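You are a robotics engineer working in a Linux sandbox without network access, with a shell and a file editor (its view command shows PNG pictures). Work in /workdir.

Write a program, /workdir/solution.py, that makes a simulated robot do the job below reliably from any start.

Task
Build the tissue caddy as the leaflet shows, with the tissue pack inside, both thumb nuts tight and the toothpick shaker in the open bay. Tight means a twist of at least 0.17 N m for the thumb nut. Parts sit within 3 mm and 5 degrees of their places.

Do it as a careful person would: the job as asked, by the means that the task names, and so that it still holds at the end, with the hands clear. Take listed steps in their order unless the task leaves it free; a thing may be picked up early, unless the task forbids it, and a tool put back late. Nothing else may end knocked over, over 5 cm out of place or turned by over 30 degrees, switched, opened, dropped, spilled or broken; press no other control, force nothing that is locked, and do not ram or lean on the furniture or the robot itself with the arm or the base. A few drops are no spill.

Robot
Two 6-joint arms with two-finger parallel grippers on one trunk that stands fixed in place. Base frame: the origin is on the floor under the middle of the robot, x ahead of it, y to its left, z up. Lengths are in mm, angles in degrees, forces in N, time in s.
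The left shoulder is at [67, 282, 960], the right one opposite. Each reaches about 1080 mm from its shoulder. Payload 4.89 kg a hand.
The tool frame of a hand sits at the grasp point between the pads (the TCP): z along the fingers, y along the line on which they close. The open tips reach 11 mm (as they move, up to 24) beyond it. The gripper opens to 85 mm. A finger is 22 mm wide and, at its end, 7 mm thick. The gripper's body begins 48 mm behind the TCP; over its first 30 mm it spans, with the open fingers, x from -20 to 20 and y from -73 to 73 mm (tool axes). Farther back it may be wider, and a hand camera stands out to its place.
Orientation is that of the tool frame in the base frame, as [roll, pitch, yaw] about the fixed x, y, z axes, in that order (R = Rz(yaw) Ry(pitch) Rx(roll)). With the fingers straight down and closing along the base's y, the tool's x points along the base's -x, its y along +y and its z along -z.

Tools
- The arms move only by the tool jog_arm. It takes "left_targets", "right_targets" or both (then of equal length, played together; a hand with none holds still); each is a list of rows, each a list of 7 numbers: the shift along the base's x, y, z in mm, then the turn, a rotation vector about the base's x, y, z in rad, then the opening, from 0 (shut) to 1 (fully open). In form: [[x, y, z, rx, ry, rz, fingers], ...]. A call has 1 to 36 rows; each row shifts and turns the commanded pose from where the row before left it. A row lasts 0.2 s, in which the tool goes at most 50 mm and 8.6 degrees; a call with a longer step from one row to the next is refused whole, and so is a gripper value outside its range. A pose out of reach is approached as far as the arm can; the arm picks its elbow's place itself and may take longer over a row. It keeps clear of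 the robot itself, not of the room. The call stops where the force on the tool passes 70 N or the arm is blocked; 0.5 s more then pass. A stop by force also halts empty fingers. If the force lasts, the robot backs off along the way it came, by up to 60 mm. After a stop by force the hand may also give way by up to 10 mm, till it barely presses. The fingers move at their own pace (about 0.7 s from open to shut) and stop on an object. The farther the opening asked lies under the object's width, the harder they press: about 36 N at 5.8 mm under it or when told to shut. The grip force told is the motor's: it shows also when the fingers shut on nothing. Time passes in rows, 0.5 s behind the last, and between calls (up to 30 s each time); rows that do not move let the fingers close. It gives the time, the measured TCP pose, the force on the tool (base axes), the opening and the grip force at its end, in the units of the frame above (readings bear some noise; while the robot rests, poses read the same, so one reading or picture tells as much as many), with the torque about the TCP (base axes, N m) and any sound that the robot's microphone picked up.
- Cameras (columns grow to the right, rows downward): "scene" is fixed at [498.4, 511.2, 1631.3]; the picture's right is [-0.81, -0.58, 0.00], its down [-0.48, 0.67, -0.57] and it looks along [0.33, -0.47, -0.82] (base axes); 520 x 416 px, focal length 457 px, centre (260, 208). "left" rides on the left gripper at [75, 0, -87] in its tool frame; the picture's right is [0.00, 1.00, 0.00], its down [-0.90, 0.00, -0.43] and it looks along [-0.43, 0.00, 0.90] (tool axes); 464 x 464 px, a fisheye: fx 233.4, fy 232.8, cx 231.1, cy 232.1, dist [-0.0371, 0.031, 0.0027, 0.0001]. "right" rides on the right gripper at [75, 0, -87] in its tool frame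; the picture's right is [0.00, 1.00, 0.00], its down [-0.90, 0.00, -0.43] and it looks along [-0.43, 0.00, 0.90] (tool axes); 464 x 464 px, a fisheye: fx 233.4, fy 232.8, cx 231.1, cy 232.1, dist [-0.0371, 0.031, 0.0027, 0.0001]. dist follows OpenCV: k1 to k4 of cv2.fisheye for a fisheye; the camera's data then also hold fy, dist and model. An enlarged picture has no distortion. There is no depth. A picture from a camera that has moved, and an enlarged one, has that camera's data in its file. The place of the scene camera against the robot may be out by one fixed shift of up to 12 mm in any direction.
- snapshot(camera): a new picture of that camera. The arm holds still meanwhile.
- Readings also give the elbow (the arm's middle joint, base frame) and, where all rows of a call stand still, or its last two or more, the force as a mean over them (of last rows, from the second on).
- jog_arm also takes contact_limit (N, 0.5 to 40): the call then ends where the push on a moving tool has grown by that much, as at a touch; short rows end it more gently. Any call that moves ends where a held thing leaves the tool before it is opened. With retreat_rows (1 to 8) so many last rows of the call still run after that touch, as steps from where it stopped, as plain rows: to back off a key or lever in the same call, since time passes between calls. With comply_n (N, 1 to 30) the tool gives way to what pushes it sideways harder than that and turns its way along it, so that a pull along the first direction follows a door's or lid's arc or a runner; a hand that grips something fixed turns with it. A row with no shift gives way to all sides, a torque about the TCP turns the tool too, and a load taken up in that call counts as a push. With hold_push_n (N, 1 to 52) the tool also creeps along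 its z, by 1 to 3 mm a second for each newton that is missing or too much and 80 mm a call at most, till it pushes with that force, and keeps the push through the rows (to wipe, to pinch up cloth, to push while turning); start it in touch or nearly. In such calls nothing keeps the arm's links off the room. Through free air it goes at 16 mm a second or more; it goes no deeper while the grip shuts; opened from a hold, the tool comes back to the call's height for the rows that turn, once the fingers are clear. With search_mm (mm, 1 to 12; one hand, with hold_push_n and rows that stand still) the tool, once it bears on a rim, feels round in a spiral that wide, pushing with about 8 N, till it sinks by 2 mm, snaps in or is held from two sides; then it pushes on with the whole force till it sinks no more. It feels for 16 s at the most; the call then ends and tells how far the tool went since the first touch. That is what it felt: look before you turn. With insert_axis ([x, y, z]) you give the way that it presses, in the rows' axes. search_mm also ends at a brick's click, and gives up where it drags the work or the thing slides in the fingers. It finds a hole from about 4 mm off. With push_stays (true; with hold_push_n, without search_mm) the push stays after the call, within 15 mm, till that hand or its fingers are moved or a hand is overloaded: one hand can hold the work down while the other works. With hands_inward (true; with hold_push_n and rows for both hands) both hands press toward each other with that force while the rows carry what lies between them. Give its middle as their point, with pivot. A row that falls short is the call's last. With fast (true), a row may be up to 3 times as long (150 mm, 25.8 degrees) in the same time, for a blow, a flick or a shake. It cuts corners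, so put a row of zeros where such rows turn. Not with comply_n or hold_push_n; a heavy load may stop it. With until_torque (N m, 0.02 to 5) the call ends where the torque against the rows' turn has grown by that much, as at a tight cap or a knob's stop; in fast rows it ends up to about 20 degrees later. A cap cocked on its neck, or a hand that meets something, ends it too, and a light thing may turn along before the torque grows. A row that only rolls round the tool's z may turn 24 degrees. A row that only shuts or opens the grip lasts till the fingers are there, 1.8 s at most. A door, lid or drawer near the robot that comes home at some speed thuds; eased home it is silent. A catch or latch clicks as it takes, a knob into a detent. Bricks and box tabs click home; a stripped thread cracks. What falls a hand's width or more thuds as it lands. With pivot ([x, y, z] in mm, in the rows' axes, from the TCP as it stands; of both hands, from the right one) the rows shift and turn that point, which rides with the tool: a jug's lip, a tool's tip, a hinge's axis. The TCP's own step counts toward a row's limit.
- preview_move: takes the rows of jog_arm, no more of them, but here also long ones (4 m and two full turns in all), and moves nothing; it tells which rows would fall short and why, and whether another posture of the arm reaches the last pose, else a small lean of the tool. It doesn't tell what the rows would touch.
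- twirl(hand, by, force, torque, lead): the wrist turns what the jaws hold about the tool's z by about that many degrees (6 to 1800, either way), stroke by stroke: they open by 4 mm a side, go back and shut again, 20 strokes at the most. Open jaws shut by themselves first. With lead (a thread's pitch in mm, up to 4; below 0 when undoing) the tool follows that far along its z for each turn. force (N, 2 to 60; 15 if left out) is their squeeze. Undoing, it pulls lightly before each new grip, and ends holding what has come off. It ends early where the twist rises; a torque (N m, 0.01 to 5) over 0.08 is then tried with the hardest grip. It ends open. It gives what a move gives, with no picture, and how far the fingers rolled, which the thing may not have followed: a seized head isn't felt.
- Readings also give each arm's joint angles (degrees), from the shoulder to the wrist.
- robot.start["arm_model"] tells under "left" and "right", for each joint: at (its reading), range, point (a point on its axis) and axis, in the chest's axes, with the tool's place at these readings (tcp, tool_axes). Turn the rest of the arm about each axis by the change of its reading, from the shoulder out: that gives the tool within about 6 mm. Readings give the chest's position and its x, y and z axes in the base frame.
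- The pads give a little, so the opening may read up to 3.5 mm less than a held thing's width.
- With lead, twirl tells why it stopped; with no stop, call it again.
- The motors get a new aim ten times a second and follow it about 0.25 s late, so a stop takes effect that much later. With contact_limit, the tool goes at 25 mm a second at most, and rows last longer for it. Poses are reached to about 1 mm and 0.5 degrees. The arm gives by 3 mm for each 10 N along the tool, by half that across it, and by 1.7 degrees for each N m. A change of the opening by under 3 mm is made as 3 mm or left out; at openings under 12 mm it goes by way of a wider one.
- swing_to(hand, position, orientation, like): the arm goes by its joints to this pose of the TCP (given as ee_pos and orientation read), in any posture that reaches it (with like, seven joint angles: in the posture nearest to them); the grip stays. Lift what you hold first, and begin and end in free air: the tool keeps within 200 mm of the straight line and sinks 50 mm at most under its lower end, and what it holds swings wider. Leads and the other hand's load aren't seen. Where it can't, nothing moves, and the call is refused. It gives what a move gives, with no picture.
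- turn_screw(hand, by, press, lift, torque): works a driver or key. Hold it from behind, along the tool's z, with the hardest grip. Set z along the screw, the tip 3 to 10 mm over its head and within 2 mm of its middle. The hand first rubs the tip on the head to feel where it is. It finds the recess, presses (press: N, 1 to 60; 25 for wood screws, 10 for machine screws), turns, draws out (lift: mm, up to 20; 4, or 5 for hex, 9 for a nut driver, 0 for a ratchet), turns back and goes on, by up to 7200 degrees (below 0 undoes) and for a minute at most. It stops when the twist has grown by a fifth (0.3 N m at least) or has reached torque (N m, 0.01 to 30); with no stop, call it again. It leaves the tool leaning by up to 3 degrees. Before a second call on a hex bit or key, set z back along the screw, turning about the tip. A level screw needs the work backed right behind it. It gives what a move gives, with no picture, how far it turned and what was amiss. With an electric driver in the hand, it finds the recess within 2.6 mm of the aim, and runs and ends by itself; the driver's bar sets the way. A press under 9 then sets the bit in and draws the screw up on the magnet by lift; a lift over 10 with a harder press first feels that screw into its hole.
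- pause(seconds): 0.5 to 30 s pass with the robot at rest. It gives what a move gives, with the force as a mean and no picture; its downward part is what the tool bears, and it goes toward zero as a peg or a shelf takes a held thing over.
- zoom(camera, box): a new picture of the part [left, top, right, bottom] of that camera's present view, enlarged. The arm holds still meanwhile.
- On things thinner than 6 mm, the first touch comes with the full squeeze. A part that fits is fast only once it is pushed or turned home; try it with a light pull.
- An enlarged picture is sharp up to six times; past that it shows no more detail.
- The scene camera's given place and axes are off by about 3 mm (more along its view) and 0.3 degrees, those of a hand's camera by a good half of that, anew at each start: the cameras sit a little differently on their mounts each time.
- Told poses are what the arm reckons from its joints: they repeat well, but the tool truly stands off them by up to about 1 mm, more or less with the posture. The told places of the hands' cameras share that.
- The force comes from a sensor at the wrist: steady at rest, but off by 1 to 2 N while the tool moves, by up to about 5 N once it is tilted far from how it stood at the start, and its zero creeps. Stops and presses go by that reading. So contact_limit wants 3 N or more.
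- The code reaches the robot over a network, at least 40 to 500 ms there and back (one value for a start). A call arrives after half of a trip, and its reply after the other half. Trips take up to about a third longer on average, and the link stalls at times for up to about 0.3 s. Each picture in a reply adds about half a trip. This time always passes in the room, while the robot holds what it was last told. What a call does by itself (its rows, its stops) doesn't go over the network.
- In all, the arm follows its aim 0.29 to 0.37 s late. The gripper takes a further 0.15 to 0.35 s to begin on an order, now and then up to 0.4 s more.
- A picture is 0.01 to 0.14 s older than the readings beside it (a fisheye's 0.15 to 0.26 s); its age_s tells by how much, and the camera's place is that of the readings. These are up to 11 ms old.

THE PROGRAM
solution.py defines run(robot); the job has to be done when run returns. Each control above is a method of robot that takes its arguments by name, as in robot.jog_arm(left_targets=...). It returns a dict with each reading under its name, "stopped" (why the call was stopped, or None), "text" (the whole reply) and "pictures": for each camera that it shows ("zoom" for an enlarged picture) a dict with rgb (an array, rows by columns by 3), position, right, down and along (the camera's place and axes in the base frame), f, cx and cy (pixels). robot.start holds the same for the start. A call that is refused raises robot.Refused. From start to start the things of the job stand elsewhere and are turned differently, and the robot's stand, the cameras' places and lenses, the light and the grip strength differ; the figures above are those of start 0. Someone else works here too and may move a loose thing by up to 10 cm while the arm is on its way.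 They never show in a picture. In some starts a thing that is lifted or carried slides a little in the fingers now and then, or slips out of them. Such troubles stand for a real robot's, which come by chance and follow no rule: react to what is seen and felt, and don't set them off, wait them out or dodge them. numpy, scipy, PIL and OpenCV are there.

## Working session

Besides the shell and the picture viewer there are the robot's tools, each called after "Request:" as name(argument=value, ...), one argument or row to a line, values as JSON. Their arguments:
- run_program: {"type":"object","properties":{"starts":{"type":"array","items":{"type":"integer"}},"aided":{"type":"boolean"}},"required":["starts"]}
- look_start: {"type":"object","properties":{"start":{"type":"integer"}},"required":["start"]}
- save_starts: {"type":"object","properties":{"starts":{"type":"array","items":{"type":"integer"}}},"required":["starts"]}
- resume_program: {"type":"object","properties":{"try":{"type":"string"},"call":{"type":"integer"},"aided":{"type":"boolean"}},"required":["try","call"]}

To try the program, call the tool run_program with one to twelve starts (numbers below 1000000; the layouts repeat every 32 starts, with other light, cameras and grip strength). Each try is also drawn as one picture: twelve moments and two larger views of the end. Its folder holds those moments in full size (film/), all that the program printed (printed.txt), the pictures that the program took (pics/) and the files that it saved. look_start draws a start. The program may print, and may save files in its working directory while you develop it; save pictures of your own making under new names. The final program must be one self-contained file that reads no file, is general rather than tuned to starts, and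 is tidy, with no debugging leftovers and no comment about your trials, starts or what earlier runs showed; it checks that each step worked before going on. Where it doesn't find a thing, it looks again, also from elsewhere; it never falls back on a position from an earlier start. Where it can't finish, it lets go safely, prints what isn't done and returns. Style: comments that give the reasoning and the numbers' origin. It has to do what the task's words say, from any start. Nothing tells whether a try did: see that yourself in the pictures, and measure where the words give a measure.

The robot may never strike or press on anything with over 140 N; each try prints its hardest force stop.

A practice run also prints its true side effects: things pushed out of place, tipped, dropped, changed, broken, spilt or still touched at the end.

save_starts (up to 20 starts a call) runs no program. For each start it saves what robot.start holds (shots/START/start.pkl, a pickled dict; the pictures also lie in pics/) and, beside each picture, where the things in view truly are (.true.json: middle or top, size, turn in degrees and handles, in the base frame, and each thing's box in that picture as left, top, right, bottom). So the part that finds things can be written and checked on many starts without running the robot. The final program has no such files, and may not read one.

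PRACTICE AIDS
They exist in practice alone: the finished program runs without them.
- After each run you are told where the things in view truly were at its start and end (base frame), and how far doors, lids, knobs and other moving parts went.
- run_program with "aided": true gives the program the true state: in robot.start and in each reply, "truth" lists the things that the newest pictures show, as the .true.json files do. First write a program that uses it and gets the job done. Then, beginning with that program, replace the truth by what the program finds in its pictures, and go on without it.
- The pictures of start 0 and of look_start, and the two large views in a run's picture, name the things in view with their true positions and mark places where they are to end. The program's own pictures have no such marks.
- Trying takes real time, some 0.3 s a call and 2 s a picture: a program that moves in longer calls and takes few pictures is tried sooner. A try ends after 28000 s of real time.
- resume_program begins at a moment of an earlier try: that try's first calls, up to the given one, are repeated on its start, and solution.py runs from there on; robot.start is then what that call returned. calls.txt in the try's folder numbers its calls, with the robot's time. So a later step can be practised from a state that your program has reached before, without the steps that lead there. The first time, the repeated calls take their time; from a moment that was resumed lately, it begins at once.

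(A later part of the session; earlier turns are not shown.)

```bash
cd /workdir && sed -n 261,500p src/f_handling.py
```

```text
        raise Trouble(f"there is no place to put the {thing.name} down")

    def small_things(self, *skipped):
        """The loose things that can be lifted out of the way."""
        return [thing for thing in (*self.nuts, self.shaker, self.pack)
                if thing.carrier is None and thing not in skipped]

    def open_grasps(self, thing, *ignored):
        """The grasps to move a thing by for which a hand has both reach and room."""
        poses = {grasp: thing.pose @ grasp.pose for grasp in carrying_grasps(thing)}
        return [grasp for grasp, pose in poses.items()
                if any(arm.reaches(pose, 12) and arm.reaches(shift(z=70) @ pose) for arm in self.arms)
                and self.room_for_hand(pose, grasp.opening, thing, *ignored) > 1]

    def set_aside(self, thing, keep_clear=(), suits=lambda pose: True, waiting=()):
        """Moves a thing to a free, handy place on the table, after what is in the hand's way."""
        def choose():
            grasps = self.open_grasps(thing)
            choices = (self.choose_grasp(thing, grasps, [[goal] for goal in laid_at(thing, spot) if suits(goal)])
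                       for spot in self.free_spots(thing, keep_clear)[::3] if grasps)
            return next(filter(None, choices), None)

        for other in [] if self.open_grasps(thing) else self.small_things(thing, *waiting):
            if grasps := self.open_grasps(thing, other):
                hands = [(gripper(grasp.opening), thing.pose @ grasp.pose) for grasp in grasps]
                self.set_aside(other, [*keep_clear, *hands], waiting=(thing, *waiting))
                break
        held = self.grip(thing, choose)
        if not held:
            return self.drag(thing)
        arm, (goal,) = held
        self.lift(arm)
        self.carry_to(arm, thing, goal)

    def ways_out(self, thing):
        """Straight ways along the table that bring a thing into the open, the best first."""
        others, ways = self.solids(thing), []
        gap = clearance(thing.shape, thing.pose, others)
        for azimuth in range(0, 360, 15):
            way = []
            for length in range(10, 160, 10):
                way.append(shift(*length * heading(azimuth)) @ thing.pose)
                room, middle = clearance(thing.shape, way[-1], others, 60), carry(way[-1], thing.shape.middle)
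                if room < min(gap - 1, 5) or middle[0] < self.edge + thing.shape.size / 2:
                    break
                reach = max(arm.posture(hand_pose(middle))[0] for arm in self.arms)
                ways += [(room + min(reach, 30) / 2 - length / 10, way[:])] * int(room > gap + 5)
        return [way for _, way in sorted(ways, key=lambda pair: -pair[0])]

    def drag(self, thing):
        """Slides a flat thing that no finger fits beside, with the shut fingertips pressed on its top."""
        top = np.r_[thing.middle[:2], TABLE + np.ptp(thing.shape.span(thing.up))]
        grasps = [Grasp(inv(thing.pose) @ leaning(top, yaw, lean, 0), 0, 0, abs(lean))
                  for yaw in range(0, 360, 30) for lean in LEANS[:5]]
        ways = [] if thing.round or top[2] > TABLE + 58 else self.ways_out(thing)[:12]  # a tall one would topple
        choice = next(filter(None, (self.choose_grasp(thing, grasps, [way]) for way in ways)), None)
        if not choice:
            raise Trouble(f"there is no way to move the {thing.name}")
        arm, grasp, way = choice
        self.doubted.add(thing)
        self.park(self.other(arm))
        self.travel(arm, shift(z=100) @ thing.pose @ grasp.pose)
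        arm.set_opening(0)
        arm.expect(arm.move(shift(z=15) @ thing.pose @ grasp.pose, speed=20))
        self.lower(arm, 20)
        arm.expect(arm.move(way[-1] @ inv(thing.pose) @ arm.pose, speed=5, hold_push_n=4))
        arm.expect(arm.move(arm.drawn_in(shift(z=70) @ arm.pose), speed=15))
        thing.put_at(way[-1])
        self.find_again(thing)

    def choose_tipping(self, thing, start):
        """An (arm, grasp, goal) that tips a fallen thing over on the spot, one rest nearer to upright.

        The hand takes it leaning one way and lets go leaning the other way. It can lean by 53
        degrees with its camera on top, and by 37 with the camera underneath."""
        for up in next_ups(thing) * int(over_table(thing.shape, start) < 1):
            angle, closing = angle_between(thing.up, up), unit(np.cross(thing.up, up))
            grasps = pinches(thing, [thing.up, up], closing, (0.41 * angle, 0.59 * angle))
            goal = shift(z=DROP) @ laid(thing.shape, start, up, carry(start, thing.shape.middle))
            if choice := self.choose_grasp(thing, grasps, [[goal]], start=start):
                return choice
        return None

    def stand_up(self, thing):
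        """Tips a fallen thing till it is upright, first moving it if it has no room for that."""
        for _ in range(6):
            if not thing.fallen:
                return
            if held := self.grip(thing, lambda: self.choose_tipping(thing, thing.pose)):
                arm, (goal,) = held
                self.lift(arm)
                self.set_down(arm, thing, shift(z=-DROP) @ goal)
            else:
                self.set_aside(thing, suits=lambda pose: self.choose_tipping(thing, pose))
        raise Trouble(f"the {thing.name} can't be set upright")

    def plan_passing(self, panel, goals):
        """Ways to hand a flat panel over: (giver, its grasp, the panel's pose, the taker's choice).

        The hands meet over a free place if they reach one, each leaning by 45 degrees toward the other."""
        plans, spots = [], sorted(self.free_spots(panel), key=lambda spot: abs(spot[1]))[:40:4]
        spots += [np.array([self.edge + x, y, TABLE]) for x in (190, 130) for y in (0, -120, 120)]
        for giver in self.arms:
            top, face = unit(Z - Y * giver.side), unit(Z + Y * giver.side) * panel.up[1]
            turned = np.eye(4)
            turned[:3, :3] = np.column_stack([np.cross(face, top), face, top])
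            for pinch in passing_grasps(panel):
                hand = [(gripper(pinch.opening), pinch.pose)]
                grasps = [grasp for grasp in usual_grasps(panel) if clearance(gripper(30), grasp.pose, hand) > 5]
                for meeting in (shift(*spot + Z * 200) @ turned for spot in spots):
                    if giver.reaches(meeting @ pinch.pose, 30) and (choice := self.choose_grasp(
                            panel, grasps, goals, panel.release, start=meeting, arms=[self.other(giver)])):
                        plans.append((giver, pinch, meeting, choice))
                        break
        return plans

    def hand_over(self, panel, goals):
        """Gets a flat panel into a grasp that suits one of its goals; gives (arm, goal) like grip.

        One hand can take it by its edges only, which is too weak a hold to turn it upright."""
        def choose(start):
            choices = (self.choose_grasp(panel, [pinch], [[meeting]], start=start, arms=[giver])
                       for giver, pinch, meeting, _ in plans)
            return next(filter(None, choices), None)

        for _ in range(3):
            plans = self.plan_passing(panel, goals)
            if held := self.grip(panel, lambda: choose(panel.pose)):
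                break
            self.set_aside(panel, suits=choose)
        else:
            raise Trouble(f"the {panel.name} can't be handed over")
        giver, (meeting,) = held
        taker, taker.grasp, goal = next(plan[3] for plan in plans if plan[2] is meeting)
        self.lift(giver)
        self.travel(giver, meeting @ inv(panel.local))
        pose, taker.opening = panel.pose @ taker.grasp.pose, 30
        self.travel(taker, pose @ shift(z=-70))
        if not taker.move(pose, speed=5, contact_limit=5):
            taker.set_opening(0)
            if taker.holds():
                panel.put_at(taker.pose @ inv(taker.grasp.pose), taker)
        holder, empty = panel.carrier, self.other(panel.carrier)
        empty.set_opening(empty.grasp.opening)
        empty.expect(empty.move(empty.pose @ shift(z=-90), speed=15))
        self.park(empty)
        self.travel(holder, hand_pose(holder.pose[:3, 3], yaw_and_lean(holder.pose)[0]))
        if holder is giver:
            raise Trouble(f"the {panel.name} wasn't taken over")
        return taker, goal

    def awkwardness(self, places, spare=16):
        """How far a hand must lean to work on a frame at these (x, y, yaw); inf beyond 20 degrees.

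        The arm on the rack's side must reach the panels' seats, and the other one the rest."""
        first, worst = self.nearer_arm(self.rack.middle), 0
        seats = [(first, seat, True) for seats in PANEL_SEATS.values() for seat in seats]
        seats += [(self.other(first), seat, True) for seat in (PACK_SEAT, SHAKER_SEAT)]
        seats += [(self.other(first), shift(*at), False) for at in STUDS]
        turns = np.exp(1j * np.radians(places[..., 2]))
        for arm, seat, may_lean in seats:
            out = places[..., 0] + 1j * places[..., 1] + turns * complex(*seat[:2, 3]) - complex(*arm.base[:2])
            lack = np.abs(out) + spare - arm.upright_reach(TABLE + 170)  # a hand hovers that high
            gain = arm.hand * np.abs((out / np.abs(out) / turns / complex(*seat[:2, 0])).real) * may_lean
            worst = np.maximum(worst, np.degrees(lack / (gain + 1e-6)))
        return np.where(worst <= 20, worst, np.inf)

    def plan_slide(self):
        """The easiest way for the frame to a place where it can be worked on.

        Gives its poses on the way and the loose things that stand in that way."""
        start, loose = self.frame.pose, self.small_things()[::-1]
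        steps = np.stack(np.meshgrid(np.arange(-40, 6), np.arange(-22, 23), np.arange(-12, 13), indexing="ij"), -1)
        places = steps * (10, 10, 8) + level_place(start)
        home = np.flatnonzero(~steps.any(-1))[0]
        middles, turns = places[..., 0] + 1j * places[..., 1], np.exp(1j * np.radians(places[..., 2]))
        overhang = self.edge + 119 * np.abs(turns.real) + 54 * np.abs(turns.imag) - middles.real
        tolls, cramped, gaps = np.where(overhang > 20, np.inf, 1.0), 0, {}
        for thing in self.things():
            if self.frame not in (thing, thing.carrier) and thing.local is not None:
                gap = np.full(middles.shape, np.inf)
                for point in footprint(thing.points()):
                    local = (complex(*point) - middles) / turns
                    gap = np.minimum(gap, np.hypot(np.maximum(np.abs(local.real) - 119, 0),
                                                   np.maximum(np.abs(local.imag) - 54, 0)))
                # 14 mm covers the errors of the survey and the frame's give in the jaws.
                gaps[thing] = gap - min(14, max(gap.flat[home] - 1, 0.1))
                tolls += np.where(gaps[thing] < 0, 2.5 if thing in loose else np.inf, np.maximum(0, 2 - gap / 15))
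                cramped += np.where(gaps[thing] < 0, 3, np.maximum(0, 40 - gap) / 8)
        costs, way_to = cheapest_ways(tolls, home)
        costs += cramped + np.abs(steps[..., 2]) / 2 + 12 * np.sqrt(self.awkwardness(places))
        costs += np.where(overhang > -5, np.inf, np.maximum(0, overhang + 20) / 4)
        if np.isinf(costs.min()):
            raise Trouble("there is no way to bring the frame within reach")
        way = way_to(costs.argmin())
        poses = [place(x, y, TABLE, yaw) for x, y, yaw in places.reshape(-1, 3)[way]]
        return poses, [thing for thing in loose if thing in gaps and gaps[thing].flat[way].min() < 0]

    def bring_frame(self):
        """Slides the frame to where the hands reach all its seats from above.

        It is held by a post, or by a panel once those are in. Lifted so, it would swing down in
        the pads, so it stays on the table."""
        def choose():
            poses, blocking = self.plan_slide()
            grasps = usual_grasps(self.frame) + [
                dataclasses.replace(grasp, pose=panel.local @ grasp.pose)
                for panel in self.panels if panel.carrier is self.frame for grasp in usual_grasps(panel)]
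            for count in range(len(poses), 3 * (len(poses) > 3), -3):  # a part of the way is a gain, too
                if choice := not blocking and self.choose_grasp(self.frame, grasps, [poses[:count]]):
                    return choice
            return None

        enough = 0
        for _ in range(10):
            if self.awkwardness(level_place(self.frame.pose), 11) <= enough:  # a slide ends within 5 mm of its aim
                return
            poses, blocking = self.plan_slide()
            enough = self.awkwardness(level_place(poses[-1])) + 3
            if blocking:
                self.set_aside(blocking[0], [(FRAME, pose) for pose in poses])
            elif len(poses) < 2:
                return
            elif held := self.grip(self.frame, choose):
                arm, way = held
                arm.glide([pose @ inv(self.frame.local) for pose in way[1:]])
                self.release(arm, self.frame, arm.grasp.opening)
                self.find_again(self.frame)
        raise Trouble("the frame can't be brought within reach")
```

```bash
cd /workdir && cat src/g_build.py src/z_run.py
```

```text
# --------------------------------------------------------------------------------------------
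# The leaflet's steps
# --------------------------------------------------------------------------------------------

# Where a part that misses its way in is tried next: one clearance along the tool's x and y.
NEAR_MISSES = ((1.3, 0), (0, 0.8), (0, -0.8), (-1.3, 0))
NUT_RUN = 5.0  # a nut that the thread has just taken stands this high over the lid


class Builder(Handler):
    """Puts the caddy together."""

    def pick(self, thing, seats, leans=LEANS):
        """Lifts a thing in a grasp that suits one of the seats, unless a hand holds it already."""
        def goals():
            return [[self.frame.pose @ shift(z=thing.short_of) @ seat] for seat in seats]

        def choose(ignored=None, start=None):
            return self.choose_grasp(thing, usual_grasps(thing, leans), goals(), thing.release, ignored, start)

        for attempt in range(4):
            if thing.carrier in self.arms:
                return thing.carrier
            if thing in self.panels and thing.fallen:
                held = self.hand_over(thing, goals())
            else:
                self.stand_up(thing)
                held = self.grip(thing, choose)
            if held:
                arm, (goal,) = held
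                thing.seat = min(seats, key=lambda seat: np.abs(self.frame.pose @ seat - goal)[:3, :3].sum())
                self.lift(arm)
                continue
            # The frame is too far off, something stands in the hand's way, or the thing needs a handier place.
            # A panel stands safest in its rack, so for a panel the frame is tried first.
            if thing.carrier is self.rack and not attempt or not any(
                    arm.reaches(shift(z=70) @ goal @ grasp.pose)
                    for arm in self.arms for (goal,) in goals() for grasp in usual_grasps(thing, leans)):
                self.bring_frame()
                continue
            for other in self.small_things(thing):
                if choice := choose(other):
                    _, grasp, (goal,) = choice
                    hands = [(gripper(thing.opening), pose @ grasp.pose) for pose in (thing.pose, goal)]
                    self.set_aside(other, keep_clear=hands)
                    break
            else:
                self.set_aside(thing, suits=lambda pose: choose(start=pose))
        raise Trouble(f"no grasp of the {thing.name} suits its place")

    def watch(self, arm, thing):
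        """A pose from which the other hand's camera sees a held thing and the frame from the side."""
        watcher, target, options = self.other(arm), thing.pose[:3, 3], []
        for azimuth in watcher.side * np.arange(47.5, 174, 12.5):  # on its own side, away from the other arm
            # From farther off it sees less sharply, but keeps clear of a hand that leans its way.
            for elevation, span in ((32, 320), (45, 320), (56, 320), (32, 400), (45, 400), (32, 480)):
                pose = view_pose(target - Z * 15, azimuth, elevation, span)
                if watcher.reaches(pose) and clearance(gripper(85), pose, [arm.solid()] + self.solids(), 50) > 40:
                    # The holder's camera looks along the thing, so this one should look across.
                    askew = abs(abs(wrap(2 * (azimuth - yaw_and_lean(arm.pose)[0]))) / 2 - 70)
                    cost = 100 * self.hidden_share(thing, pose, arm.solid()) + askew + elevation / 3 + span
                    # A view that has led to a miss would lead to it again.
                    cost += 40 * sum(distance(pose, used) < 100 for used in thing.watched_from)
                    options.append((cost + distance(watcher.pose, pose) / 30, pose))
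        if not options:
            raise Trouble(f"the {thing.name} can't be watched")
        thing.watched_from += (min(options, key=lambda option: option[0])[1],)
        return thing.watched_from[-1]

    def measure(self, arm, thing):
        """Fits a held thing and the frame under it to a picture from each hand.

        Seen together in one picture, their relative pose is free of the arms' own errors."""
        near = carry(self.frame.pose, self.frame.shape.skin)
        near = np.r_[thing.points(), near[np.linalg.norm(near[:, :2] - thing.middle[:2], axis=1) < 125]]
        side = self.view(self.other(arm), self.watch(arm, thing), near)
        pictures, others = [self.photograph(arm, near), side], self.solids(thing, self.frame)
        self.park(self.other(arm))
        pads, slid = arm.pose @ shift(z=14), [shift(z=-slide) @ thing.pose for slide in np.linspace(0, SLIDE, 4)]
        part = best_fit(thing.shape, slid, thing.play, pictures, self.solids(thing), (14, 6, 3), pads)
        frame = Fit(self.frame.shape, self.frame.pose, (10, 10, 0.7, 0.1, 0.1, 5))
        apart = (1.5, 1.5, 1.5, 0.1, 0.1, 0.1)  # the two arms disagree by about this much
        fit_outlines([frame, part], pictures, others, (16, 8, 4, 2), shaky=[side], shake=apart)
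        if frame.share < 0.5 or part.share < 0.4:
            raise Trouble(f"the {thing.name} can't be made out over the frame")
        self.frame.seen_at(frame.pose)
        thing.put_at(self.frame.pose @ inv(frame.pose) @ part.pose, arm)

    def over_seat(self, thing, height, offset=(0, 0)):
        """The hand's pose that holds a thing so high over its seat."""
        return self.frame.pose @ thing.seat @ shift(z=height) @ inv(thing.local) @ shift(*offset)

    def feel_in(self, arm, thing, height):
        """Lines a thing up at a height over its seat and lowers it; gives how far it stops short."""
        way, offset, lacks = height - thing.short_of, (0, 0), []
        for _ in range(len(NEAR_MISSES) + 1):
            arm.expect(arm.move(self.over_seat(thing, height, offset), speed=15, rest=2))
            arm.settle(self.over_seat(thing, height, offset), thing.limits, thing.local[:3, 3])
            # It meets the studs' tips after 8 mm and the posts' tops after 25. A touch there has to
            # be gentle, or it would swing in the pads.
            lack = way - self.lower(arm, 32, pace=1.2)
            if way - lack > 30.5:
                lack -= self.lower(arm, lack + (0 if thing.short_of else 7))
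            lacks.append(lack)
            if lack < 14 or 2 < abs(lack - lacks[0]) < 12:  # it is in, or has shifted in the pads
                break
            offset, thing.misses = NEAR_MISSES[thing.misses % len(NEAR_MISSES)], thing.misses + 1
        return lack

    def put_in(self, arm, thing):
        """Measures a held thing over its seat, lowers it and lets go once it is down."""
        height = STUD_TIP + 8 - thing.seat[2, 3]
        hover = self.over_seat(thing, height + SLIDE - 4)  # it clears the studs however far it has slid
        if thing is self.lid:  # right over the frame, it would hide the frame from the camera
            across = unit((thing.middle - arm.pose[:3, 3]) @ arm.pose[:3, 1] * hover[:3, 1])
            hover = shift(*(70 * across)) @ hover
        self.park(self.other(arm))
        self.travel(arm, arm.drawn_in(hover), rest=2)
        self.measure(arm, thing)
        if not arm.reaches(self.over_seat(thing, height), 1):
            self.put_away(arm, thing)
            raise Trouble(f"the seat of the {thing.name} is out of reach")
        if abs(self.feel_in(arm, thing, height)) > 5:
            raise Trouble(f"the {thing.name} doesn't go home")
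        # Had somebody moved the frame meanwhile, the thing would now stand beside its seat.
        before = self.frame.pose
        if thing is not self.lid and not (self.look_at(self.frame, arm, None, ON_LEVEL, (8, 4, 2))
                                          and distance(before, self.frame.pose) < 4):
            raise Trouble("the frame has moved")
        self.frame.put_at(before)
        self.release(arm, thing, thing.release, self.frame)
        thing.put_at(self.frame.pose @ thing.seat, self.frame)
        if thing.short_of:
            self.press_home(arm, thing)
        arm.expect(arm.move(arm.drawn_in(shift(z=70) @ arm.pose), rest=2))
        if not self.look_at(thing, arm, thing.top, ON_LEVEL, (8, 4, 2)):
            raise Trouble(f"the {thing.name} isn't seen in its place")

    def press_home(self, arm, panel):
        """Presses on a panel with the shut fingertips; where they come to rest tells its height."""
        arm.set_opening(0)
        above = over_table(gripper(0), arm.pose) - FLOOR - PANEL_HEIGHT
        above -= self.lower(arm, above + 7, limit=6)
        arm.expect(arm.move(shift(z=20) @ arm.pose, speed=15))
        arm.set_opening(panel.opening)
        if abs(above) > 4:
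            raise Trouble(f"the {panel.name} isn't down")

    def sits(self, thing, seats):
        """Whether a thing was last seen in one of its seats."""
        if thing.carrier in self.arms:
            return False
        for seat in seats:
            error = inv(self.frame.pose @ seat) @ thing.pose
            off = carry(error, thing.shape.middle) - thing.shape.middle
            turned = angle_between(error[:3, 2], Z) if thing.round else np.linalg.norm(steps_of(error)[3:])
            if np.linalg.norm(off[:2]) < thing.slack and abs(off[2]) < thing.slack and turned < 5:
                thing.put_at(self.frame.pose @ seat, self.frame)
                return True
        return False

    def fit(self, thing, seats):
        if not self.sits(thing, seats):
            self.put_in(self.pick(thing, seats), thing)
        if not self.sits(thing, seats):
            raise Trouble(f"the {thing.name} doesn't sit in its place")
        if thing is self.lid:  # from now on it is seen as a part of the frame
            self.frame.shape, self.lid.local, self.lid.carrier = CLOSED_FRAME, None, None

    def start_nut(self, arm, nut):
        """Sets a nut on its stud and turns it till the thread has taken it."""
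        # A right-hand thread wants a clockwise turn, so the wrist begins near its other end.
        hover = self.over_seat(nut, 28)
        yaw = yaw_and_lean(hover)[0] + arm.posture(hover)[1] + 140
        self.park(self.other(arm))
        seat = self.frame.pose @ nut.seat
        guesses = [shift(i, j) @ seat for i in (-4, 0, 4) for j in (-4, 0, 4)]
        for back in (3, 8):  # right over the stud, the nut would hide the most of it from the camera
            self.travel(arm, hand_pose(hover[:3, 3], yaw) @ shift(x=-back), rest=2)
            pictures = [self.photograph(arm, carry(seat, STUD.corners), 20)]
            stud = best_fit(STUD, guesses, (5, 5, 0.1, 0.01, 0.01, 0.01), pictures, [(NUT, nut.pose)], (14, 6, 2))
            if stud.share >= 0.5 and stud.count >= 12:
                break
        else:
            raise Trouble("the stud can't be made out")
        self.frame.put_at(shift(*(stud.pose - seat)[:2, 3]) @ self.frame.pose)
        goal = hand_pose((stud.pose + arm.pose - nut.pose)[:3, 3] + Z * 20, yaw)
        arm.expect(arm.move(goal, rest=2))
        arm.settle(goal, nut.limits, nut.local[:3, 3])
        free, held = arm.force[2], nut.local
        self.lower(arm, 17, limit=3, pace=2)
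        # From here on it must not be lifted unless it proves loose: the caddy would come along.
        nut.put_at(self.frame.pose @ shift(z=NUT_RUN) @ nut.seat, self.frame)
        arm.expect(arm.jog([np.radians([0, 0, 0, 0, 0, -8])] * 34, hold_push_n=3))
        # On the thread, a short pull meets the weight of the caddy's corner, which is 4 N.
        arm.expect(arm.jog([np.r_[0, 0, 1.2, 0, 0, 0]] * 4 + [np.zeros(6)] * 4))
        if free - arm.force[2] < 1.8:
            nut.carrier, nut.local = arm, held
            raise Trouble("the thread doesn't take the thumb nut")
        arm.expect(arm.jog([np.r_[0, 0, -3.6, 0, 0, 0], np.zeros(6)]))
        self.release(arm, nut, nut.opening, self.frame)

    def tighten(self, nut):
        """Runs a nut down its thread, 1 mm a turn, and twists it well past the task's 0.17 N m."""
        seat = self.frame.pose @ nut.seat
        arm = min(self.arms, key=lambda arm: (arm.posture(hand_pose(nut.middle))[0] < 8, distance(arm.pose, seat)))
        self.park(self.other(arm))
        arm.opening, yaw = nut.opening, arm.posture(hand_pose(nut.middle))[2]
        self.travel(arm, hand_pose(nut.middle + Z * 45, yaw), rest=2)
        left = np.clip(nut.pose[2, 3] - seat[2, 3], 0, NUT_RUN)
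        if not (self.look_at(nut, arm, None, ON_LEVEL) and self.near_seat(nut)):
            raise Trouble("the thumb nut isn't seen on its stud")
        axis, twist = nut.pose[:2, 3], 0.23
        for calls in range(1, 8):
            # The pads cover the nut's whole rim, and stay 3 mm clear of the lid as it comes down.
            arm.set_opening(nut.release)
            arm.expect(arm.move(hand_pose((*axis, seat[2, 3] + max(left + 2.5, 3.5) + tip_reach(nut.width)), yaw),
                                speed=8, rest=1))
            reply = self.link.call("twirl", hand=arm.name, by=1500, lead=1.0, torque=twist)
            arm.opening, why, yaw = arm.width, reply["stopped"] or "", yaw_and_lean(arm.pose)[0]
            left = max(0, left - reply["fingers rolled"] / 360)
            nut.put_at(shift(z=left) @ seat, self.frame)
            slipped_at = re.search(r"about ([\d.]+) N m", why)
            if "torque asked for" in why or slipped_at and float(slipped_at[1]) >= min(twist, 0.21):
                return self.release(arm, nut, nut.release, self.frame)
            if "nothing" in why:
                raise Trouble("the thumb nut came off its stud")
            # Three calls cover the thread's length. A weak grip slips on the tight nut, perhaps
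            # unnoticed, so from then on the nut only has to stand just over the task's twist.
            if slipped_at or calls >= 3:
                twist = 0.18
        raise Trouble("the thumb nut doesn't get tight")

    def fit_nut(self, nut, stud):
        seats = any_way(shift(*stud, RIM + LID_THICKNESS))
        if nut.carrier in self.arms or not self.near_seat(nut):
            self.start_nut(self.pick(nut, seats, leans=(0,)), nut)
        self.tighten(nut)

    def get_clear(self, arm):
        """Lets go of all but a thing that is safely held, and raises the hand."""
        for thing in self.carried(arm):
            if thing is self.frame or not arm.holds():
                thing.put_at(thing.pose)
        if not self.carried(arm) and arm.opening < arm.width - 1:
            arm.set_opening(arm.width + 9)
        if arm.pose[2, 3] < TABLE + 190:
            arm.expect(arm.move(arm.drawn_in(shift(z=TABLE + 190 - arm.pose[2, 3]) @ arm.pose), speed=12))

    def empty_hand(self, arm):
        for thing in self.carried(arm):
            self.put_away(arm, thing)

    def recover(self, start_afresh):
        """After a mishap: gets the hands clear, and looks for whatever may be out of place."""
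        for arm in self.arms:
            self.get_clear(arm)
        for thing in self.things():
            if thing.local is not None and thing.carrier not in self.arms and thing in {self.frame, *self.doubted}:
                self.find_again(thing)
        for arm in self.arms:
            if start_afresh or any(thing.seat is None for thing in self.carried(arm)):
                self.empty_hand(arm)

    def persist(self, step, *arguments):
        """Does a step, and tries again after any mishap."""
        self.doubted.clear()
        for attempt in range(7):
            try:
                if attempt:
                    self.recover(start_afresh=attempt % 3 == 0)
                return step(*arguments)
            except (Trouble, ValueError, cv2.error) as trouble:  # the last two come from pictures of nothing
                reason = trouble
        raise Trouble(reason)

    def steps(self):
        """The job as (what it gets done, function, arguments), in the leaflet's order."""
        yield "finding the parts", self.survey
        yield "checking the cameras", self.calibrate
        yield "finding the panels", self.read_rack
        yield "bringing the frame within reach", self.bring_frame
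        yield "measuring the frame", self.calibrate  # again, in the postures that the work will take
        for kind in ("cross", "pack", "long", "short"):
            if kind == "pack":
                yield "the tissue pack", self.fit, self.pack, either_way(PACK_SEAT)
            for panel, seat in zip([p for p in self.panels if p.name.startswith(kind)], PANEL_SEATS.get(kind, ())):
                yield f"the {kind} panels", self.fit, panel, either_way(seat)
        yield "the lid", self.fit, self.lid, either_way(LID_SEAT)
        for nut, stud in zip(self.nuts, STUDS):
            yield "the thumb nuts", self.fit_nut, nut, stud
        yield "the shaker", self.fit, self.shaker, any_way(SHAKER_SEAT)

    def finish(self):
        """Leaves the hands empty and clear, whether the job is done or not."""
        for arm in self.arms:
            for step in (self.get_clear, self.empty_hand, self.park):
                try:
                    step(arm)
                except Trouble as trouble:
                    print(f"Not done: clearing the {arm.name} hand, because {trouble}.")


def run(robot):
    """Does the steps in their order, and stops at the first that can't be done."""
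    builder = Builder(robot)
    for name, step, *arguments in builder.steps():
        try:
            builder.persist(step, *arguments)
        except Exception as trouble:  # whatever it was, the hands still have to let go safely
            print(f"Not done: {name} and all that follows it in the leaflet, because {trouble}.")
            break
    builder.finish()
```

```bash
cd /workdir && head -c 600 runs/054_start339/calls.txt; echo ...; grep -n "twirl" runs/054_start339/calls.txt | cut -c1-200; sed -n '470,580p' runs/054_start339/calls.txt | cut -c1-110
```

```text
1 1.9 s jog_arm
2 4.3 s jog_arm
3 4.4 s zoom
4 7.1 s jog_arm
5 10.0 s jog_arm
6 10.1 s zoom
7 16.9 s jog_arm
8 16.9 s zoom
9 20.8 s jog_arm
10 20.9 s zoom
11 23.2 s jog_arm
12 23.2 s zoom
13 27.1 s jog_arm
14 27.2 s zoom
15 31.6 s jog_arm
16 36.1 s jog_arm
17 36.1 s zoom
18 40.0 s jog_arm
19 40.1 s zoom
20 42.2 s jog_arm
21 42.2 s zoom
22 46.1 s jog_arm
23 46.2 s zoom
24 49.6 s jog_arm
25 49.8 s zoom
26 51.7 s jog_arm
27 51.8 s zoom
28 56.9 s jog_arm
29 57.0 s zoom
30 58.4 s jog_arm
31 61.0 s jog_arm
32 62.5 s jog_arm
33 62.6 s zoom
34 64.2 s jog_arm
35 66.2 s jog_arm
36 69.0 s jog_arm
37 70.5...
434:434 1007.0 s twirl
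437:437 1069.7 s twirl
440:440 1128.6 s twirl
469:469 1247.0 s twirl
472:472 1319.3 s twirl
470 1248.0 s jog_arm
471 1249.1 s jog_arm
472 1319.3 s twirl
473 1320.4 s jog_arm
474 1321.4 s jog_arm
475 1328.6 s jog_arm
476 1331.3 s jog_arm
477 1331.3 s zoom
478 1332.7 s jog_arm
479 1335.4 s jog_arm
480 1337.0 s jog_arm
481 1337.1 s zoom
482 1338.7 s jog_arm
483 1341.9 s jog_arm
484 1344.8 s jog_arm
485 1348.0 s jog_arm
486 1348.1 s zoom
487 1352.8 s jog_arm
488 1352.9 s zoom
489 1356.5 s jog_arm
490 1359.9 s jog_arm
491 1360.0 s zoom
492 1364.7 s jog_arm
493 1364.8 s zoom
494 1367.7 s jog_arm
495 1367.7 s zoom
496 1370.2 s jog_arm
497 1373.1 s jog_arm
498 1373.2 s zoom
499 1375.7 s jog_arm
500 1378.8 s jog_arm
501 1378.9 s zoom
502 1381.6 s jog_arm
503 1384.7 s jog_arm
504 1384.7 s zoom
505 1387.5 s jog_arm
506 1390.3 s jog_arm
507 1390.4 s zoom
508 1392.9 s jog_arm
509 1395.8 s jog_arm
510 1395.8 s zoom
511 1398.4 s jog_arm
512 1401.7 s jog_arm
513 1401.7 s zoom
514 1404.6 s jog_arm
515 1407.9 s jog_arm
516 1408.0 s zoom
517 1410.7 s jog_arm
518 1410.8 s zoom
519 1415.5 s jog_arm
520 1415.5 s zoom
521 1419.2 s jog_arm
522 1422.6 s jog_arm
523 1422.7 s zoom
524 1427.4 s jog_arm
525 1427.4 s zoom
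526 1430.6 s jog_arm
527 1430.7 s zoom
528 1433.2 s jog_arm
529 1436.1 s jog_arm
530 1436.1 s zoom
531 1438.8 s jog_arm
532 1441.9 s jog_arm
533 1442.0 s zoom
534 1444.7 s jog_arm
535 1447.7 s jog_arm
536 1447.8 s zoom
537 1450.8 s jog_arm
538 1453.7 s jog_arm
539 1453.7 s zoom
540 1456.2 s jog_arm
541 1459.1 s jog_arm
542 1459.2 s zoom
543 1461.7 s jog_arm
544 1465.0 s jog_arm
545 1465.1 s zoom
546 1468.0 s jog_arm
547 1471.2 s jog_arm
548 1471.3 s zoom
549 1474.1 s jog_arm
550 1474.1 s zoom
551 1478.8 s jog_arm
552 1478.9 s zoom
553 1482.5 s jog_arm
554 1486.0 s jog_arm
555 1486.0 s zoom
556 1490.7 s jog_arm
557 1490.8 s zoom
558 1493.9 s jog_arm
559 1494.0 s zoom
560 1496.5 s jog_arm
561 1499.3 s jog_arm
562 1499.4 s zoom
563 1501.9 s jog_arm
564 1505.0 s jog_arm
565 1505.1 s zoom
566 1507.8 s jog_arm
567 1510.8 s jog_arm
568 1510.9 s zoom
569 1513.7 s jog_arm
570 1516.5 s jog_arm
571 1516.6 s zoom
572 1519.1 s jog_arm
573 1522.0 s jog_arm
574 1522.0 s zoom
575 1524.6 s jog_arm
576 1527.9 s jog_arm
577 1528.0 s zoom
578 1530.9 s jog_arm
579 1534.1 s jog_arm
580 1534.2 s zoom
```

```bash
cd /workdir && cat tmp/sheet.py dev/trace.py dev/sum.sh; ls runs/054_start339/pics | grep png | tail -60 | tr '\n' ' '
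```

```text
from PIL import Image, ImageDraw
import glob,sys
r=sys.argv[1]; lo,hi=int(sys.argv[2]),int(sys.argv[3]); W=int(sys.argv[4]) if len(sys.argv)>4 else 200
ps=[p for p in sorted(glob.glob(f'runs/{r}/pics/*zoom.png')) if lo<=int(p.split('/')[-1][:3])<=hi]
C=1600//W; im=Image.new('RGB',(W*C,W*-(-len(ps)//C)),'white'); d=ImageDraw.Draw(im)
for i,f in enumerate(ps):
    im.paste(Image.open(f).convert('RGB').resize((W,W),Image.LANCZOS),(W*(i%C),W*(i//C))); d.text((W*(i%C)+3,W*(i//C)+3),f[-12:-9],fill='yellow')
im.save('tmp/a.png')
import pickle, time, traceback
np.set_printoptions(precision=2, suppress=True, linewidth=190)
_tf=[]
def print(*a,file=None):
    if not _tf: _tf.append(open('trace.txt','w'))
    _tf[0].write(' '.join(map(str,a))+'\n'); _tf[0].flush()
def _ti(self,t): Exception.__init__(self,t); print('trying again:',t)
Trouble.__init__=_ti
PICS=[]; LINK=[None]; TRUTH={}
def sp(T): return "None" if T is None else f"({T[0,3]:.2f},{T[1,3]:.2f},{T[2,3]:.2f}) yaw {yaw_of(T):.2f} tilt {angle_between(T[:3,2],Z):.2f}"
def tnow(): return f"[{LINK[0].n} {LINK[0].state['t']:.0f}s]"
REPLIES=[]; REPLAY=[]
def dump(): pickle.dump(PICS,open('log.pkl','wb')); pickle.dump(REPLIES,open('replies.pkl','wb'))
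def show(a,tag=''):
    L=a.link.state; h=a.name
    print(f"  {tnow()} {tag} {h}",L[h+'_ee_pos'],L[h+'_orientation'],'F',L[h+'_contact_force'],'T',L[h+'_torque'],'w',L[h+'_gripper_width'],L[h+'_gripper_force'])
def note(r): return ' | '.join(l for l in r['text'].split('\n') if l.strip() and not l.startswith(('left_','right_','chest','t:','left joints','right joints')))
_call=Link.call
def call(self,name,**k):
    LINK[0]=self; self.n=getattr(self,'n',0)+1
    if REPLAY:
        nm,r=REPLAY.pop(0)
        if nm!=name: raise RuntimeError(f'replay out of step at {self.n}: {name} for {nm}')
        self.state.update(r)
        if not REPLAY: print('---- live ----')
    else: r=_call(self,name,**k)
    REPLIES.append((name,r))
    if name=='zoom' and r.get('truth') and JOB[0]: compare(r['truth'])
    if name!='zoom':
        t=note(r)
        if r.get('stopped') or name!='jog_arm' or 'sound' in t.lower() or 'short' in t.lower(): print('   ',tnow(),name,'>>',t.replace('the force on the tool changed by as much as was asked; the commanded pose now lies on the row\'s line, as far along as the tool got','TOUCH')[:330])
    return r
Link.call=call
NAMES={'caddy frame':'frame','slotted lid':'lid','toothpick shaker':'shaker','panel stand':'rack'}; SAID={}
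def compare(truth):
    for t in truth:
        TRUTH[t['name'],tuple(t['centre'])]=t
        n=NAMES.get(t['name'],t['name']); c=np.array(t['centre']); mine=[x for x in JOB[0].things() if x.name==n and x.local is not None and n!='leaflet']
        if not mine: continue
        x=min(mine,key=lambda x:np.linalg.norm(carry(x.pose,x.shape.middle)-c)); d=c-carry(x.pose,x.shape.middle)
        if n in('rack','frame'): d[2]=0
        if x.carrier is JOB[0].frame and np.linalg.norm(d)<7: continue
        dy=(t['yaw']-yaw_of(x.pose)+45)%90-45 if len(x.yaws)>1 else 0
        if (np.linalg.norm(d)>5 or abs(dy)>3 or abs(t.get('tilt',0)-angle_between(x.pose[:3,2],Z))>4) and (n,*c) not in SAID:
            SAID[(n,*c)]=1; print('      !! truth',n,c,'yaw',t['yaw'],'tilt',t.get('tilt'),'off',d,f'{dy:.0f}')
_ph=Arm.photograph
def ph(self,*a,**k):
    p=_ph(self,*a,**k); p.id=len(PICS)
    PICS.append(dict(rgb=p.rgb,f=p.f,centre=p.centre,told=p.told,pose=p.pose,white=self.white,hand=self.pose,w=self.width,arm=self.name,call=self.link.n,truth=self.link.state.get('truth'),
        things=[(t.name,t.pose) for t in JOB[0].things() if t.local is not None] if JOB[0] else []))
    return p
Arm.photograph=ph
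key=lambda s:s.colour.replace(' ','')+f'{s.size:.0f}'+'c'*(len(s.pieces)>10)
JOB=[None]; QUIET=[0]
_fit=fit_outlines
def fit_outlines(fits,pictures,*a,**k):
    G=[f.pose for f in fits]; r=_fit(fits,pictures,*a,**k)
    if not QUIET[0]:
        for f,g in zip(fits,G): print(f"      fit {f.shape.colour}{f.shape.size:.0f} p{[p.id for p in pictures]} {f.share:.2f} n{f.count} d",steps_of(inv(f.axes)@f.pose@inv(f.local)),steps_of(r) if k.get('shaky') and f is fits[0] else '')
        for p in pictures: PICS[p.id]['fits']=[(key(f.shape),f.pose) for f in fits]; PICS[p.id]['pose2']=p.pose
    return r
_loc=locate
def locate(shape,rests,pictures,*a,**k):
    QUIET[0]=1; F=_loc(shape,rests,pictures,*a,**k); QUIET[0]=0
    print(f"      locate {shape.colour}{shape.size:.0f} p{[p.id for p in pictures]}",[f"{f.pose[0,3]:.0f},{f.pose[1,3]:.0f},{f.pose[2,3]:.0f},{yaw_of(f.pose):.0f} s{f.score:.2f} {f.share:.2f}" for f in F[:3]]); return F
def wrapm(cls,name,post=None):
    if not hasattr(cls,name): return
    f=getattr(cls,name)
    def g(self,*a,**k):
        d=' '.join(getattr(x,'name','') or (f'{x:.1f}' if isinstance(x,(int,float)) else '') for x in a)
        if LINK[0] and not post: print(tnow(),name,d)
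        r=f(self,*a,**k)
        if post: post(self,a,r,d)
        return r
    setattr(cls,name,g)
_best=best_fit
def best_fit(shape,guesses,loose,pictures,*a,**k):
    q=QUIET[0]; QUIET[0]=1; f=_best(shape,guesses,loose,pictures,*a,**k); QUIET[0]=q
    if not q:
        print(f"      best {shape.colour}{shape.size:.0f} p{[p.id for p in pictures]} {f.share:.2f} n{f.count} d",steps_of(inv(f.axes)@f.pose@inv(guesses[len(guesses)//2 if len(guesses)>5 else 0])@f.axes))
        for p in pictures: PICS[p.id]['fits']=[(key(shape),f.pose)]
    return f
_rec=Builder.recover
def rec(self,*a,**k):
    import sys
    return _rec(self,*a,**k)
_per=Builder.persist
def per(self,step,*a):
    def st(*a):
        try: return step(*a)
        except Trouble: raise
        except Exception: print('Error',traceback.format_exc()[-900:]); raise
    return _per(self,st,*a)
Builder.persist=per
wrapm(Builder,'calibrate',lambda s,a,r,d:print('   mount',steps_of(s.arms[0].mount),steps_of(s.arms[1].mount),sp(s.frame.pose)))
wrapm(Builder,'put_in',lambda s,a,r,d:print('   MISFIT',a[1].name,steps_of(shift(*-a[1].shape.middle)@inv(s.frame.pose@a[1].seat)@a[1].pose@shift(*a[1].shape.middle))[[0,1,5]]))
_ex=Arm.jog
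def jog(self,rows,**k):
    r=_ex(self,rows,**k)
    if len(rows)==8 and rows[0][2]==1.2: show(self,'PULL')
    return r
Arm.jog=jog
wrapm(Builder,'find_again',lambda s,a,r,d:print('   found',sp(a[0].pose)))
for n in 'survey read_rack calibrate find_again set_aside put_away bring_frame fit fit_nut recover tighten press_home stand_up hand_over'.split(): wrapm(Builder,n)
wrapm(Handler,'lower',lambda s,a,r,d:show(a[0],f'lower {d} -> {r:.1f}'))
wrapm(Arm,'set_opening',lambda s,a,r,d:show(s,f'opening {d}'))
wrapm(Arm,'settle',lambda s,a,r,d:print('  ',tnow(),'settled',steps_of(shift(*-a[2])@inv(a[0])@s.pose@shift(*a[2]))))
wrapm(Builder,'measure',lambda s,a,r,d:a[1].carrier is a[0] and print('   in hand',steps_of(a[1].local@DOWN if a[1].local[0,0]<0 else a[1].local@turn(X*180)),'frame',sp(s.frame.pose)))
wrapm(Arm,'glide',lambda s,a,r,d:show(s,'glide'))
wrapm(Handler,'choose_grasp',lambda s,a,r,d:r and not QUIET[0] and print('   grasp',d,r[0].name,(a[0].pose@r[1].pose)[:3,3],yaw_and_lean(a[0].pose@r[1].pose),'goal',sp(r[2][-1])))
_init=Bench.__init__
def init(self,robot): _init(self,robot); JOB[0]=self; LINK[0]=self.link; self.link.n=0
Bench.__init__=init
_run=run
def run(robot):
    t0=time.process_time()
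    if robot.start['t']>0 and not open('/workdir/tmp/resume.txt').read().strip():
        first=pickle.load(open('/workdir/runs/050_start26/replies.pkl','rb'))[0][1]
        class R:
            start={**first,**{k:v for k,v in robot.start.items() if k!='pictures'}}
            def __getattr__(s,name,robot=robot): return getattr(robot,name)
        robot=R()
    elif robot.start['t']>0:
        import glob
        old=pickle.load(open(glob.glob('/workdir/runs/'+open('/workdir/tmp/resume.txt').read().strip()+'*/replies.pkl')[0],'rb'))
        n=min(range(len(old)),key=lambda k:abs(old[k][1].get('t',-1e9)-robot.start['t']))
        REPLAY.extend(old[1:n+1])
        class R:
            start=old[0][1]
            def __getattr__(s,name,robot=robot): return getattr(robot,name)
        robot=R()
    REPLIES.append(('start',robot.start))
    try: _run(robot)
    except Exception: print(traceback.format_exc()[-700:])
    print('END',tnow(),len(PICS),'pictures, cpu',round(time.process_time()-t0)); dump()
def quiet(cls,name,post):
    f=getattr(cls,name)
    def g(self,*a,**k):
        q=QUIET[0]; QUIET[0]=1
        try: r=f(self,*a,**k)
        finally: QUIET[0]=q
        if not q: post(self,a,r)
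        return r
    setattr(cls,name,g)
quiet(Builder,'examine',lambda s,a,r:print('   examined',r,sp(a[0].pose),'p',len(PICS)-3))
quiet(Builder,'choose_tipping',lambda s,a,r:r and a[1] is a[0].local and print('   tipping',r[0].name,yaw_and_lean(a[0].pose@r[1].pose),'to',sp(r[2][-1])))
# injected slips: DROPS maps a thing's name to the travel calls' (count, share of rows)
DROPS={}
_tr=Bench.travel
def travel(self,arm,goal,rest=1):
    load=self.carried(arm); plan=load and DROPS.get(load[0].name)
    if plan and np.linalg.norm((goal-arm.pose)[:2,3])>60:
        share=plan.pop(0)
        if share is not None:
            oj=arm.jog
            def cut(rows,**k):
                del arm.jog
                n=max(1,int(len(rows)*share)); keep=arm.opening; op=min(85,arm.width+16)
                R=[[*map(float,r),(keep if i<max(0,n-2) else op)/85 if keep>0 or i>=max(0,n-2) else 0.0] for i,r in enumerate(rows[:n+2][:36])]
                arm.link.call('jog_arm',**{arm.name+'_targets':R}); arm.link.call('pause',seconds=1); arm.set_opening(keep)
                print('INJECTED drop of',load[0].name,f'{share:.2f}',arm.pose[:3,3]); return 'the held thing left the tool'
            arm.jog=cut
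    return _tr(self,arm,goal,rest)
Bench.travel=travel
#!/bin/sh
# sum.sh batch
for d in /workdir/runs/$1_start*; do echo "== $(basename $d) $(grep END $d/trace.txt)"; grep "trying again\|Not done\|Error\|!! truth\|heard\|left the tool" $d/trace.txt | cut -c1-${2:-150} | head -${3:-14}; done
576_zoom.png 578_zoom.png 581_zoom.png 583_zoom.png 585_zoom.png 588_zoom.png 591_zoom.png 594_zoom.png 597_zoom.png 600_zoom.png 604_zoom.png 607_zoom.png 609_zoom.png 611_zoom.png 614_zoom.png 616_zoom.png 618_zoom.png 621_zoom.png 624_zoom.png 627_zoom.png 630_zoom.png 633_zoom.png 636_zoom.png 639_zoom.png 641_zoom.png 643_zoom.png 647_zoom.png 649_zoom.png 651_zoom.png 654_zoom.png 657_zoom.png 660_zoom.png 663_zoom.png 666_zoom.png 669_zoom.png 672_zoom.png 674_zoom.png 676_zoom.png 679_zoom.png 681_zoom.png 683_zoom.png 686_zoom.png 690_zoom.png 693_zoom.png 696_zoom.png 699_zoom.png 702_zoom.png 705_zoom.png 707_zoom.png 709_zoom.png 712_zoom.png 714_zoom.png 716_zoom.png 719_zoom.png 722_zoom.png 725_zoom.png 728_zoom.png 731_zoom.png 735_zoom.png 738_zoom.png 
```

```bash
cd /workdir && ls runs/054_start339/pics | grep png | awk -F_ '$1>470 && $1<575' | tr '\n' ' '; python3 tmp/sheet.py 054_start339 520 562 400
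```

```text
482_zoom.png 499_zoom.png 503_zoom.png 506_zoom.png 521_zoom.png 534_zoom.png 538_zoom.png 543_zoom.png 545_zoom.png 548_zoom.png 550_zoom.png 552_zoom.png 555_zoom.png 558_zoom.png 561_zoom.png 565_zoom.png 568_zoom.png 571_zoom.png 574_zoom.png 
```

View /workdir/tmp/a.png

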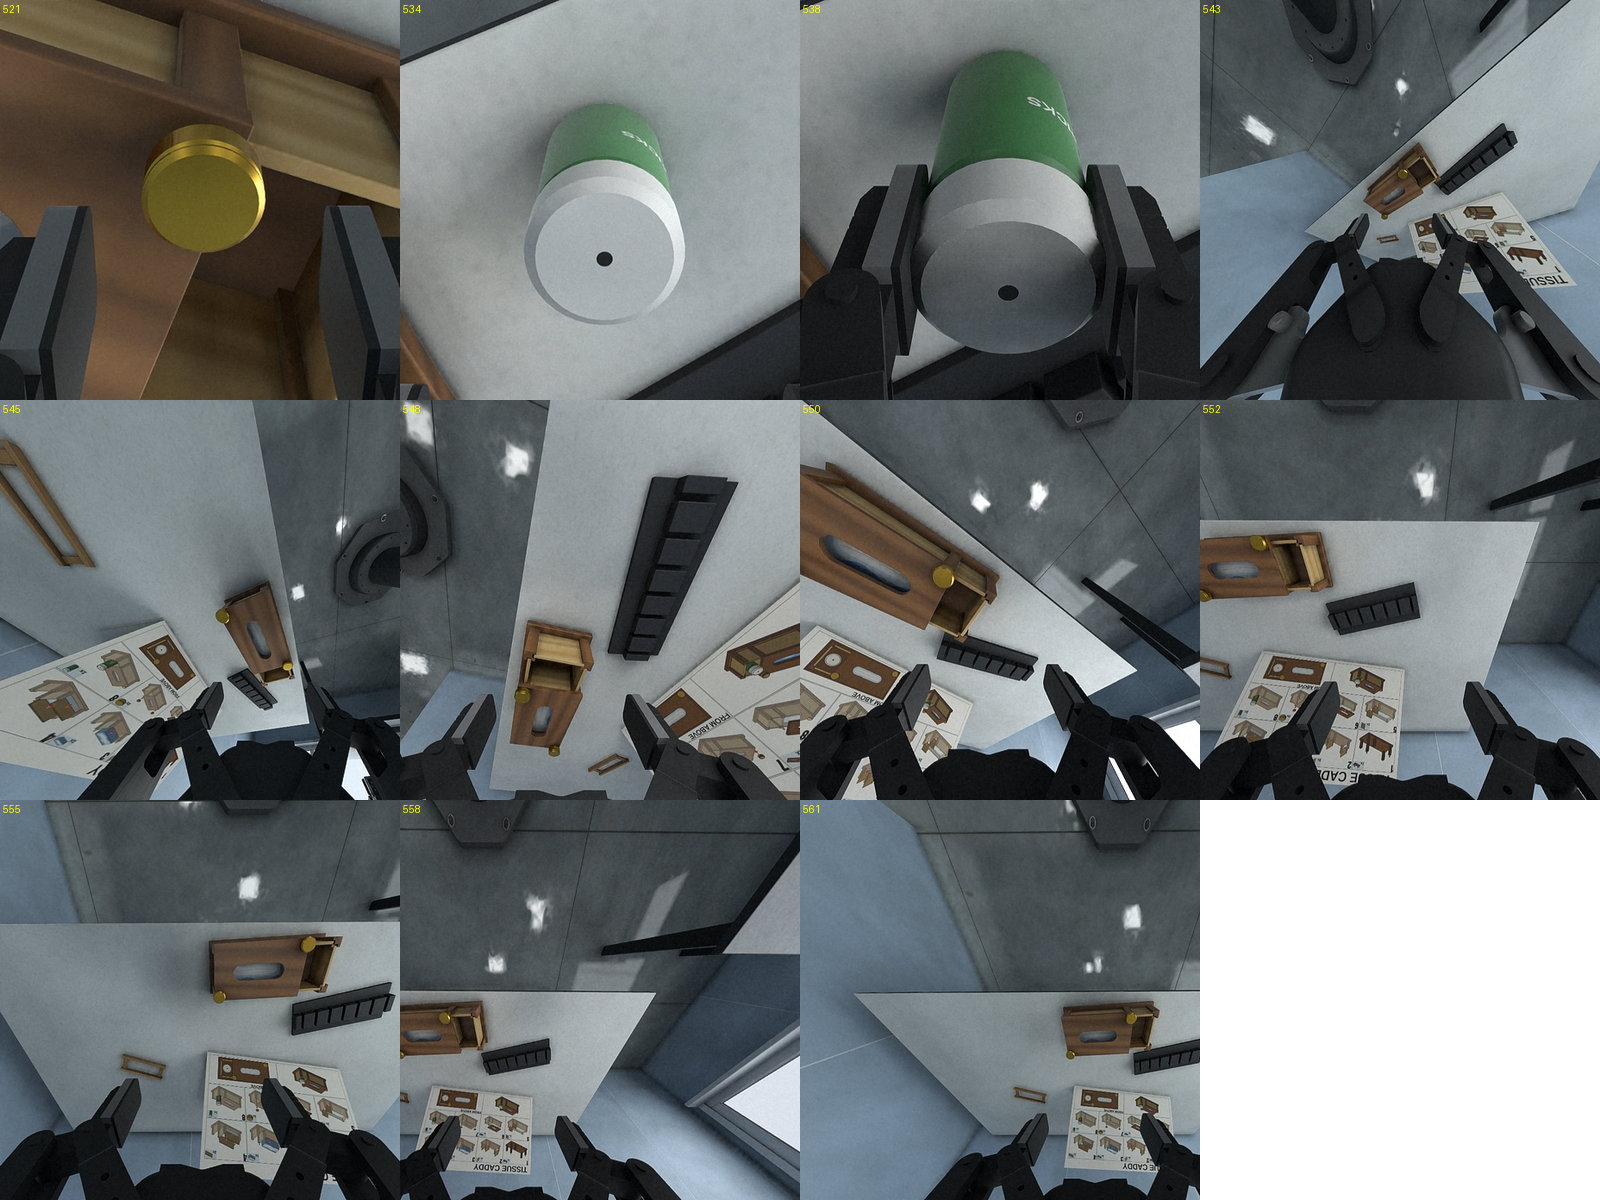

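```bash
cd /workdir && ls runs/054_start343/pics | grep png | awk -F_ '$1>290' | tr '\n' ' '; sed -n '290,380p' runs/054_start343/calls.txt | awk '{printf "%s:%s:%s ", $1,$2,substr($4,1,1)}'; python3 tmp/sheet.py 054_start343 325 440 266
```

```text
292_zoom.png 296_zoom.png 301_zoom.png 302_zoom.png 314_zoom.png 322_zoom.png 324_zoom.png 329_zoom.png 333_zoom.png 334_zoom.png 341_zoom.png 345_zoom.png 347_zoom.png 351_zoom.png 355_zoom.png 356_zoom.png 367_zoom.png 371_zoom.png 374_zoom.png 379_zoom.png 384_zoom.png 386_zoom.png 388_zoom.png 390_zoom.png 392_zoom.png 400_zoom.png 407_zoom.png 414_zoom.png 423_zoom.png 425_zoom.png 427_zoom.png 429_zoom.png 431_zoom.png 438_zoom.png 446_zoom.png 453_zoom.png 461_zoom.png 463_zoom.png 465_zoom.png 468_zoom.png 470_zoom.png 477_zoom.png 484_zoom.png 491_zoom.png 500_zoom.png 502_zoom.png 504_zoom.png 506_zoom.png 508_zoom.png 515_zoom.png 522_zoom.png 530_zoom.png 538_zoom.png 540_zoom.png 542_zoom.png 544_zoom.png 546_zoom.png 554_zoom.png 561_zoom.png 568_zoom.png 576_zoom.png 578_zoom.png 580_zoom.png 583_zoom.png 585_zoom.png 592_zoom.png 599_zoom.png 606_zoom.png 290:575.4:z 291:575.5:z 292:578.6:j 293:580.8:j 294:582.3:j 295:588.4:j 296:593.0:j 297:593.1:z 298:594.5:j 299:595.6:j 300:597.0:j 301:597.1:z 302:601.1:j 303:601.1:z 304:602.5:j 305:605.2:j 306:606.7:j 307:606.8:z 308:608.4:j 309:613.8:j 310:617.4:j 311:617.5:z 312:617.5:z 313:620.7:j 314:622.6:j 315:624.1:j 316:625.5:j 317:627.0:j 318:628.5:j 319:630.0:j 320:636.0:j 321:640.8:j 322:640.8:z 323:642.4:j 324:643.5:j 325:645.0:j 326:645.1:z 327:648.9:j 328:652.2:j 329:652.2:z 330:653.7:j 331:656.4:j 332:658.6:j 333:658.7:z 334:660.3:j 335:662.7:j 336:664.2:j 337:668.7:j 338:668.8:z 339:673.5:j 340:673.5:z 341:679.0:j 342:679.1:z 343:683.8:j 344:683.9:z 345:687.1:j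 346:687.1:z 347:688.6:j 348:691.5:j 349:693.3:j 350:694.8:j 351:696.3:j 352:697.4:j 353:697.4:z 354:698.9:j 355:701.8:j 356:703.4:j 357:704.9:j 358:706.4:j 359:707.5:j 360:707.5:z 361:709.0:j 362:711.9:j 363:713.5:j 364:715.0:j 365:716.5:j 366:717.6:j 367:717.7:z 368:719.1:j 369:721.8:j 370:723.5:j 371:725.1:j 372:726.7:j 373:728.6:j 374:733.2:j 375:733.5:z 376:738.2:j 377:738.3:z 378:744.0:j 379:744.0:z 380:748.7:j 
```

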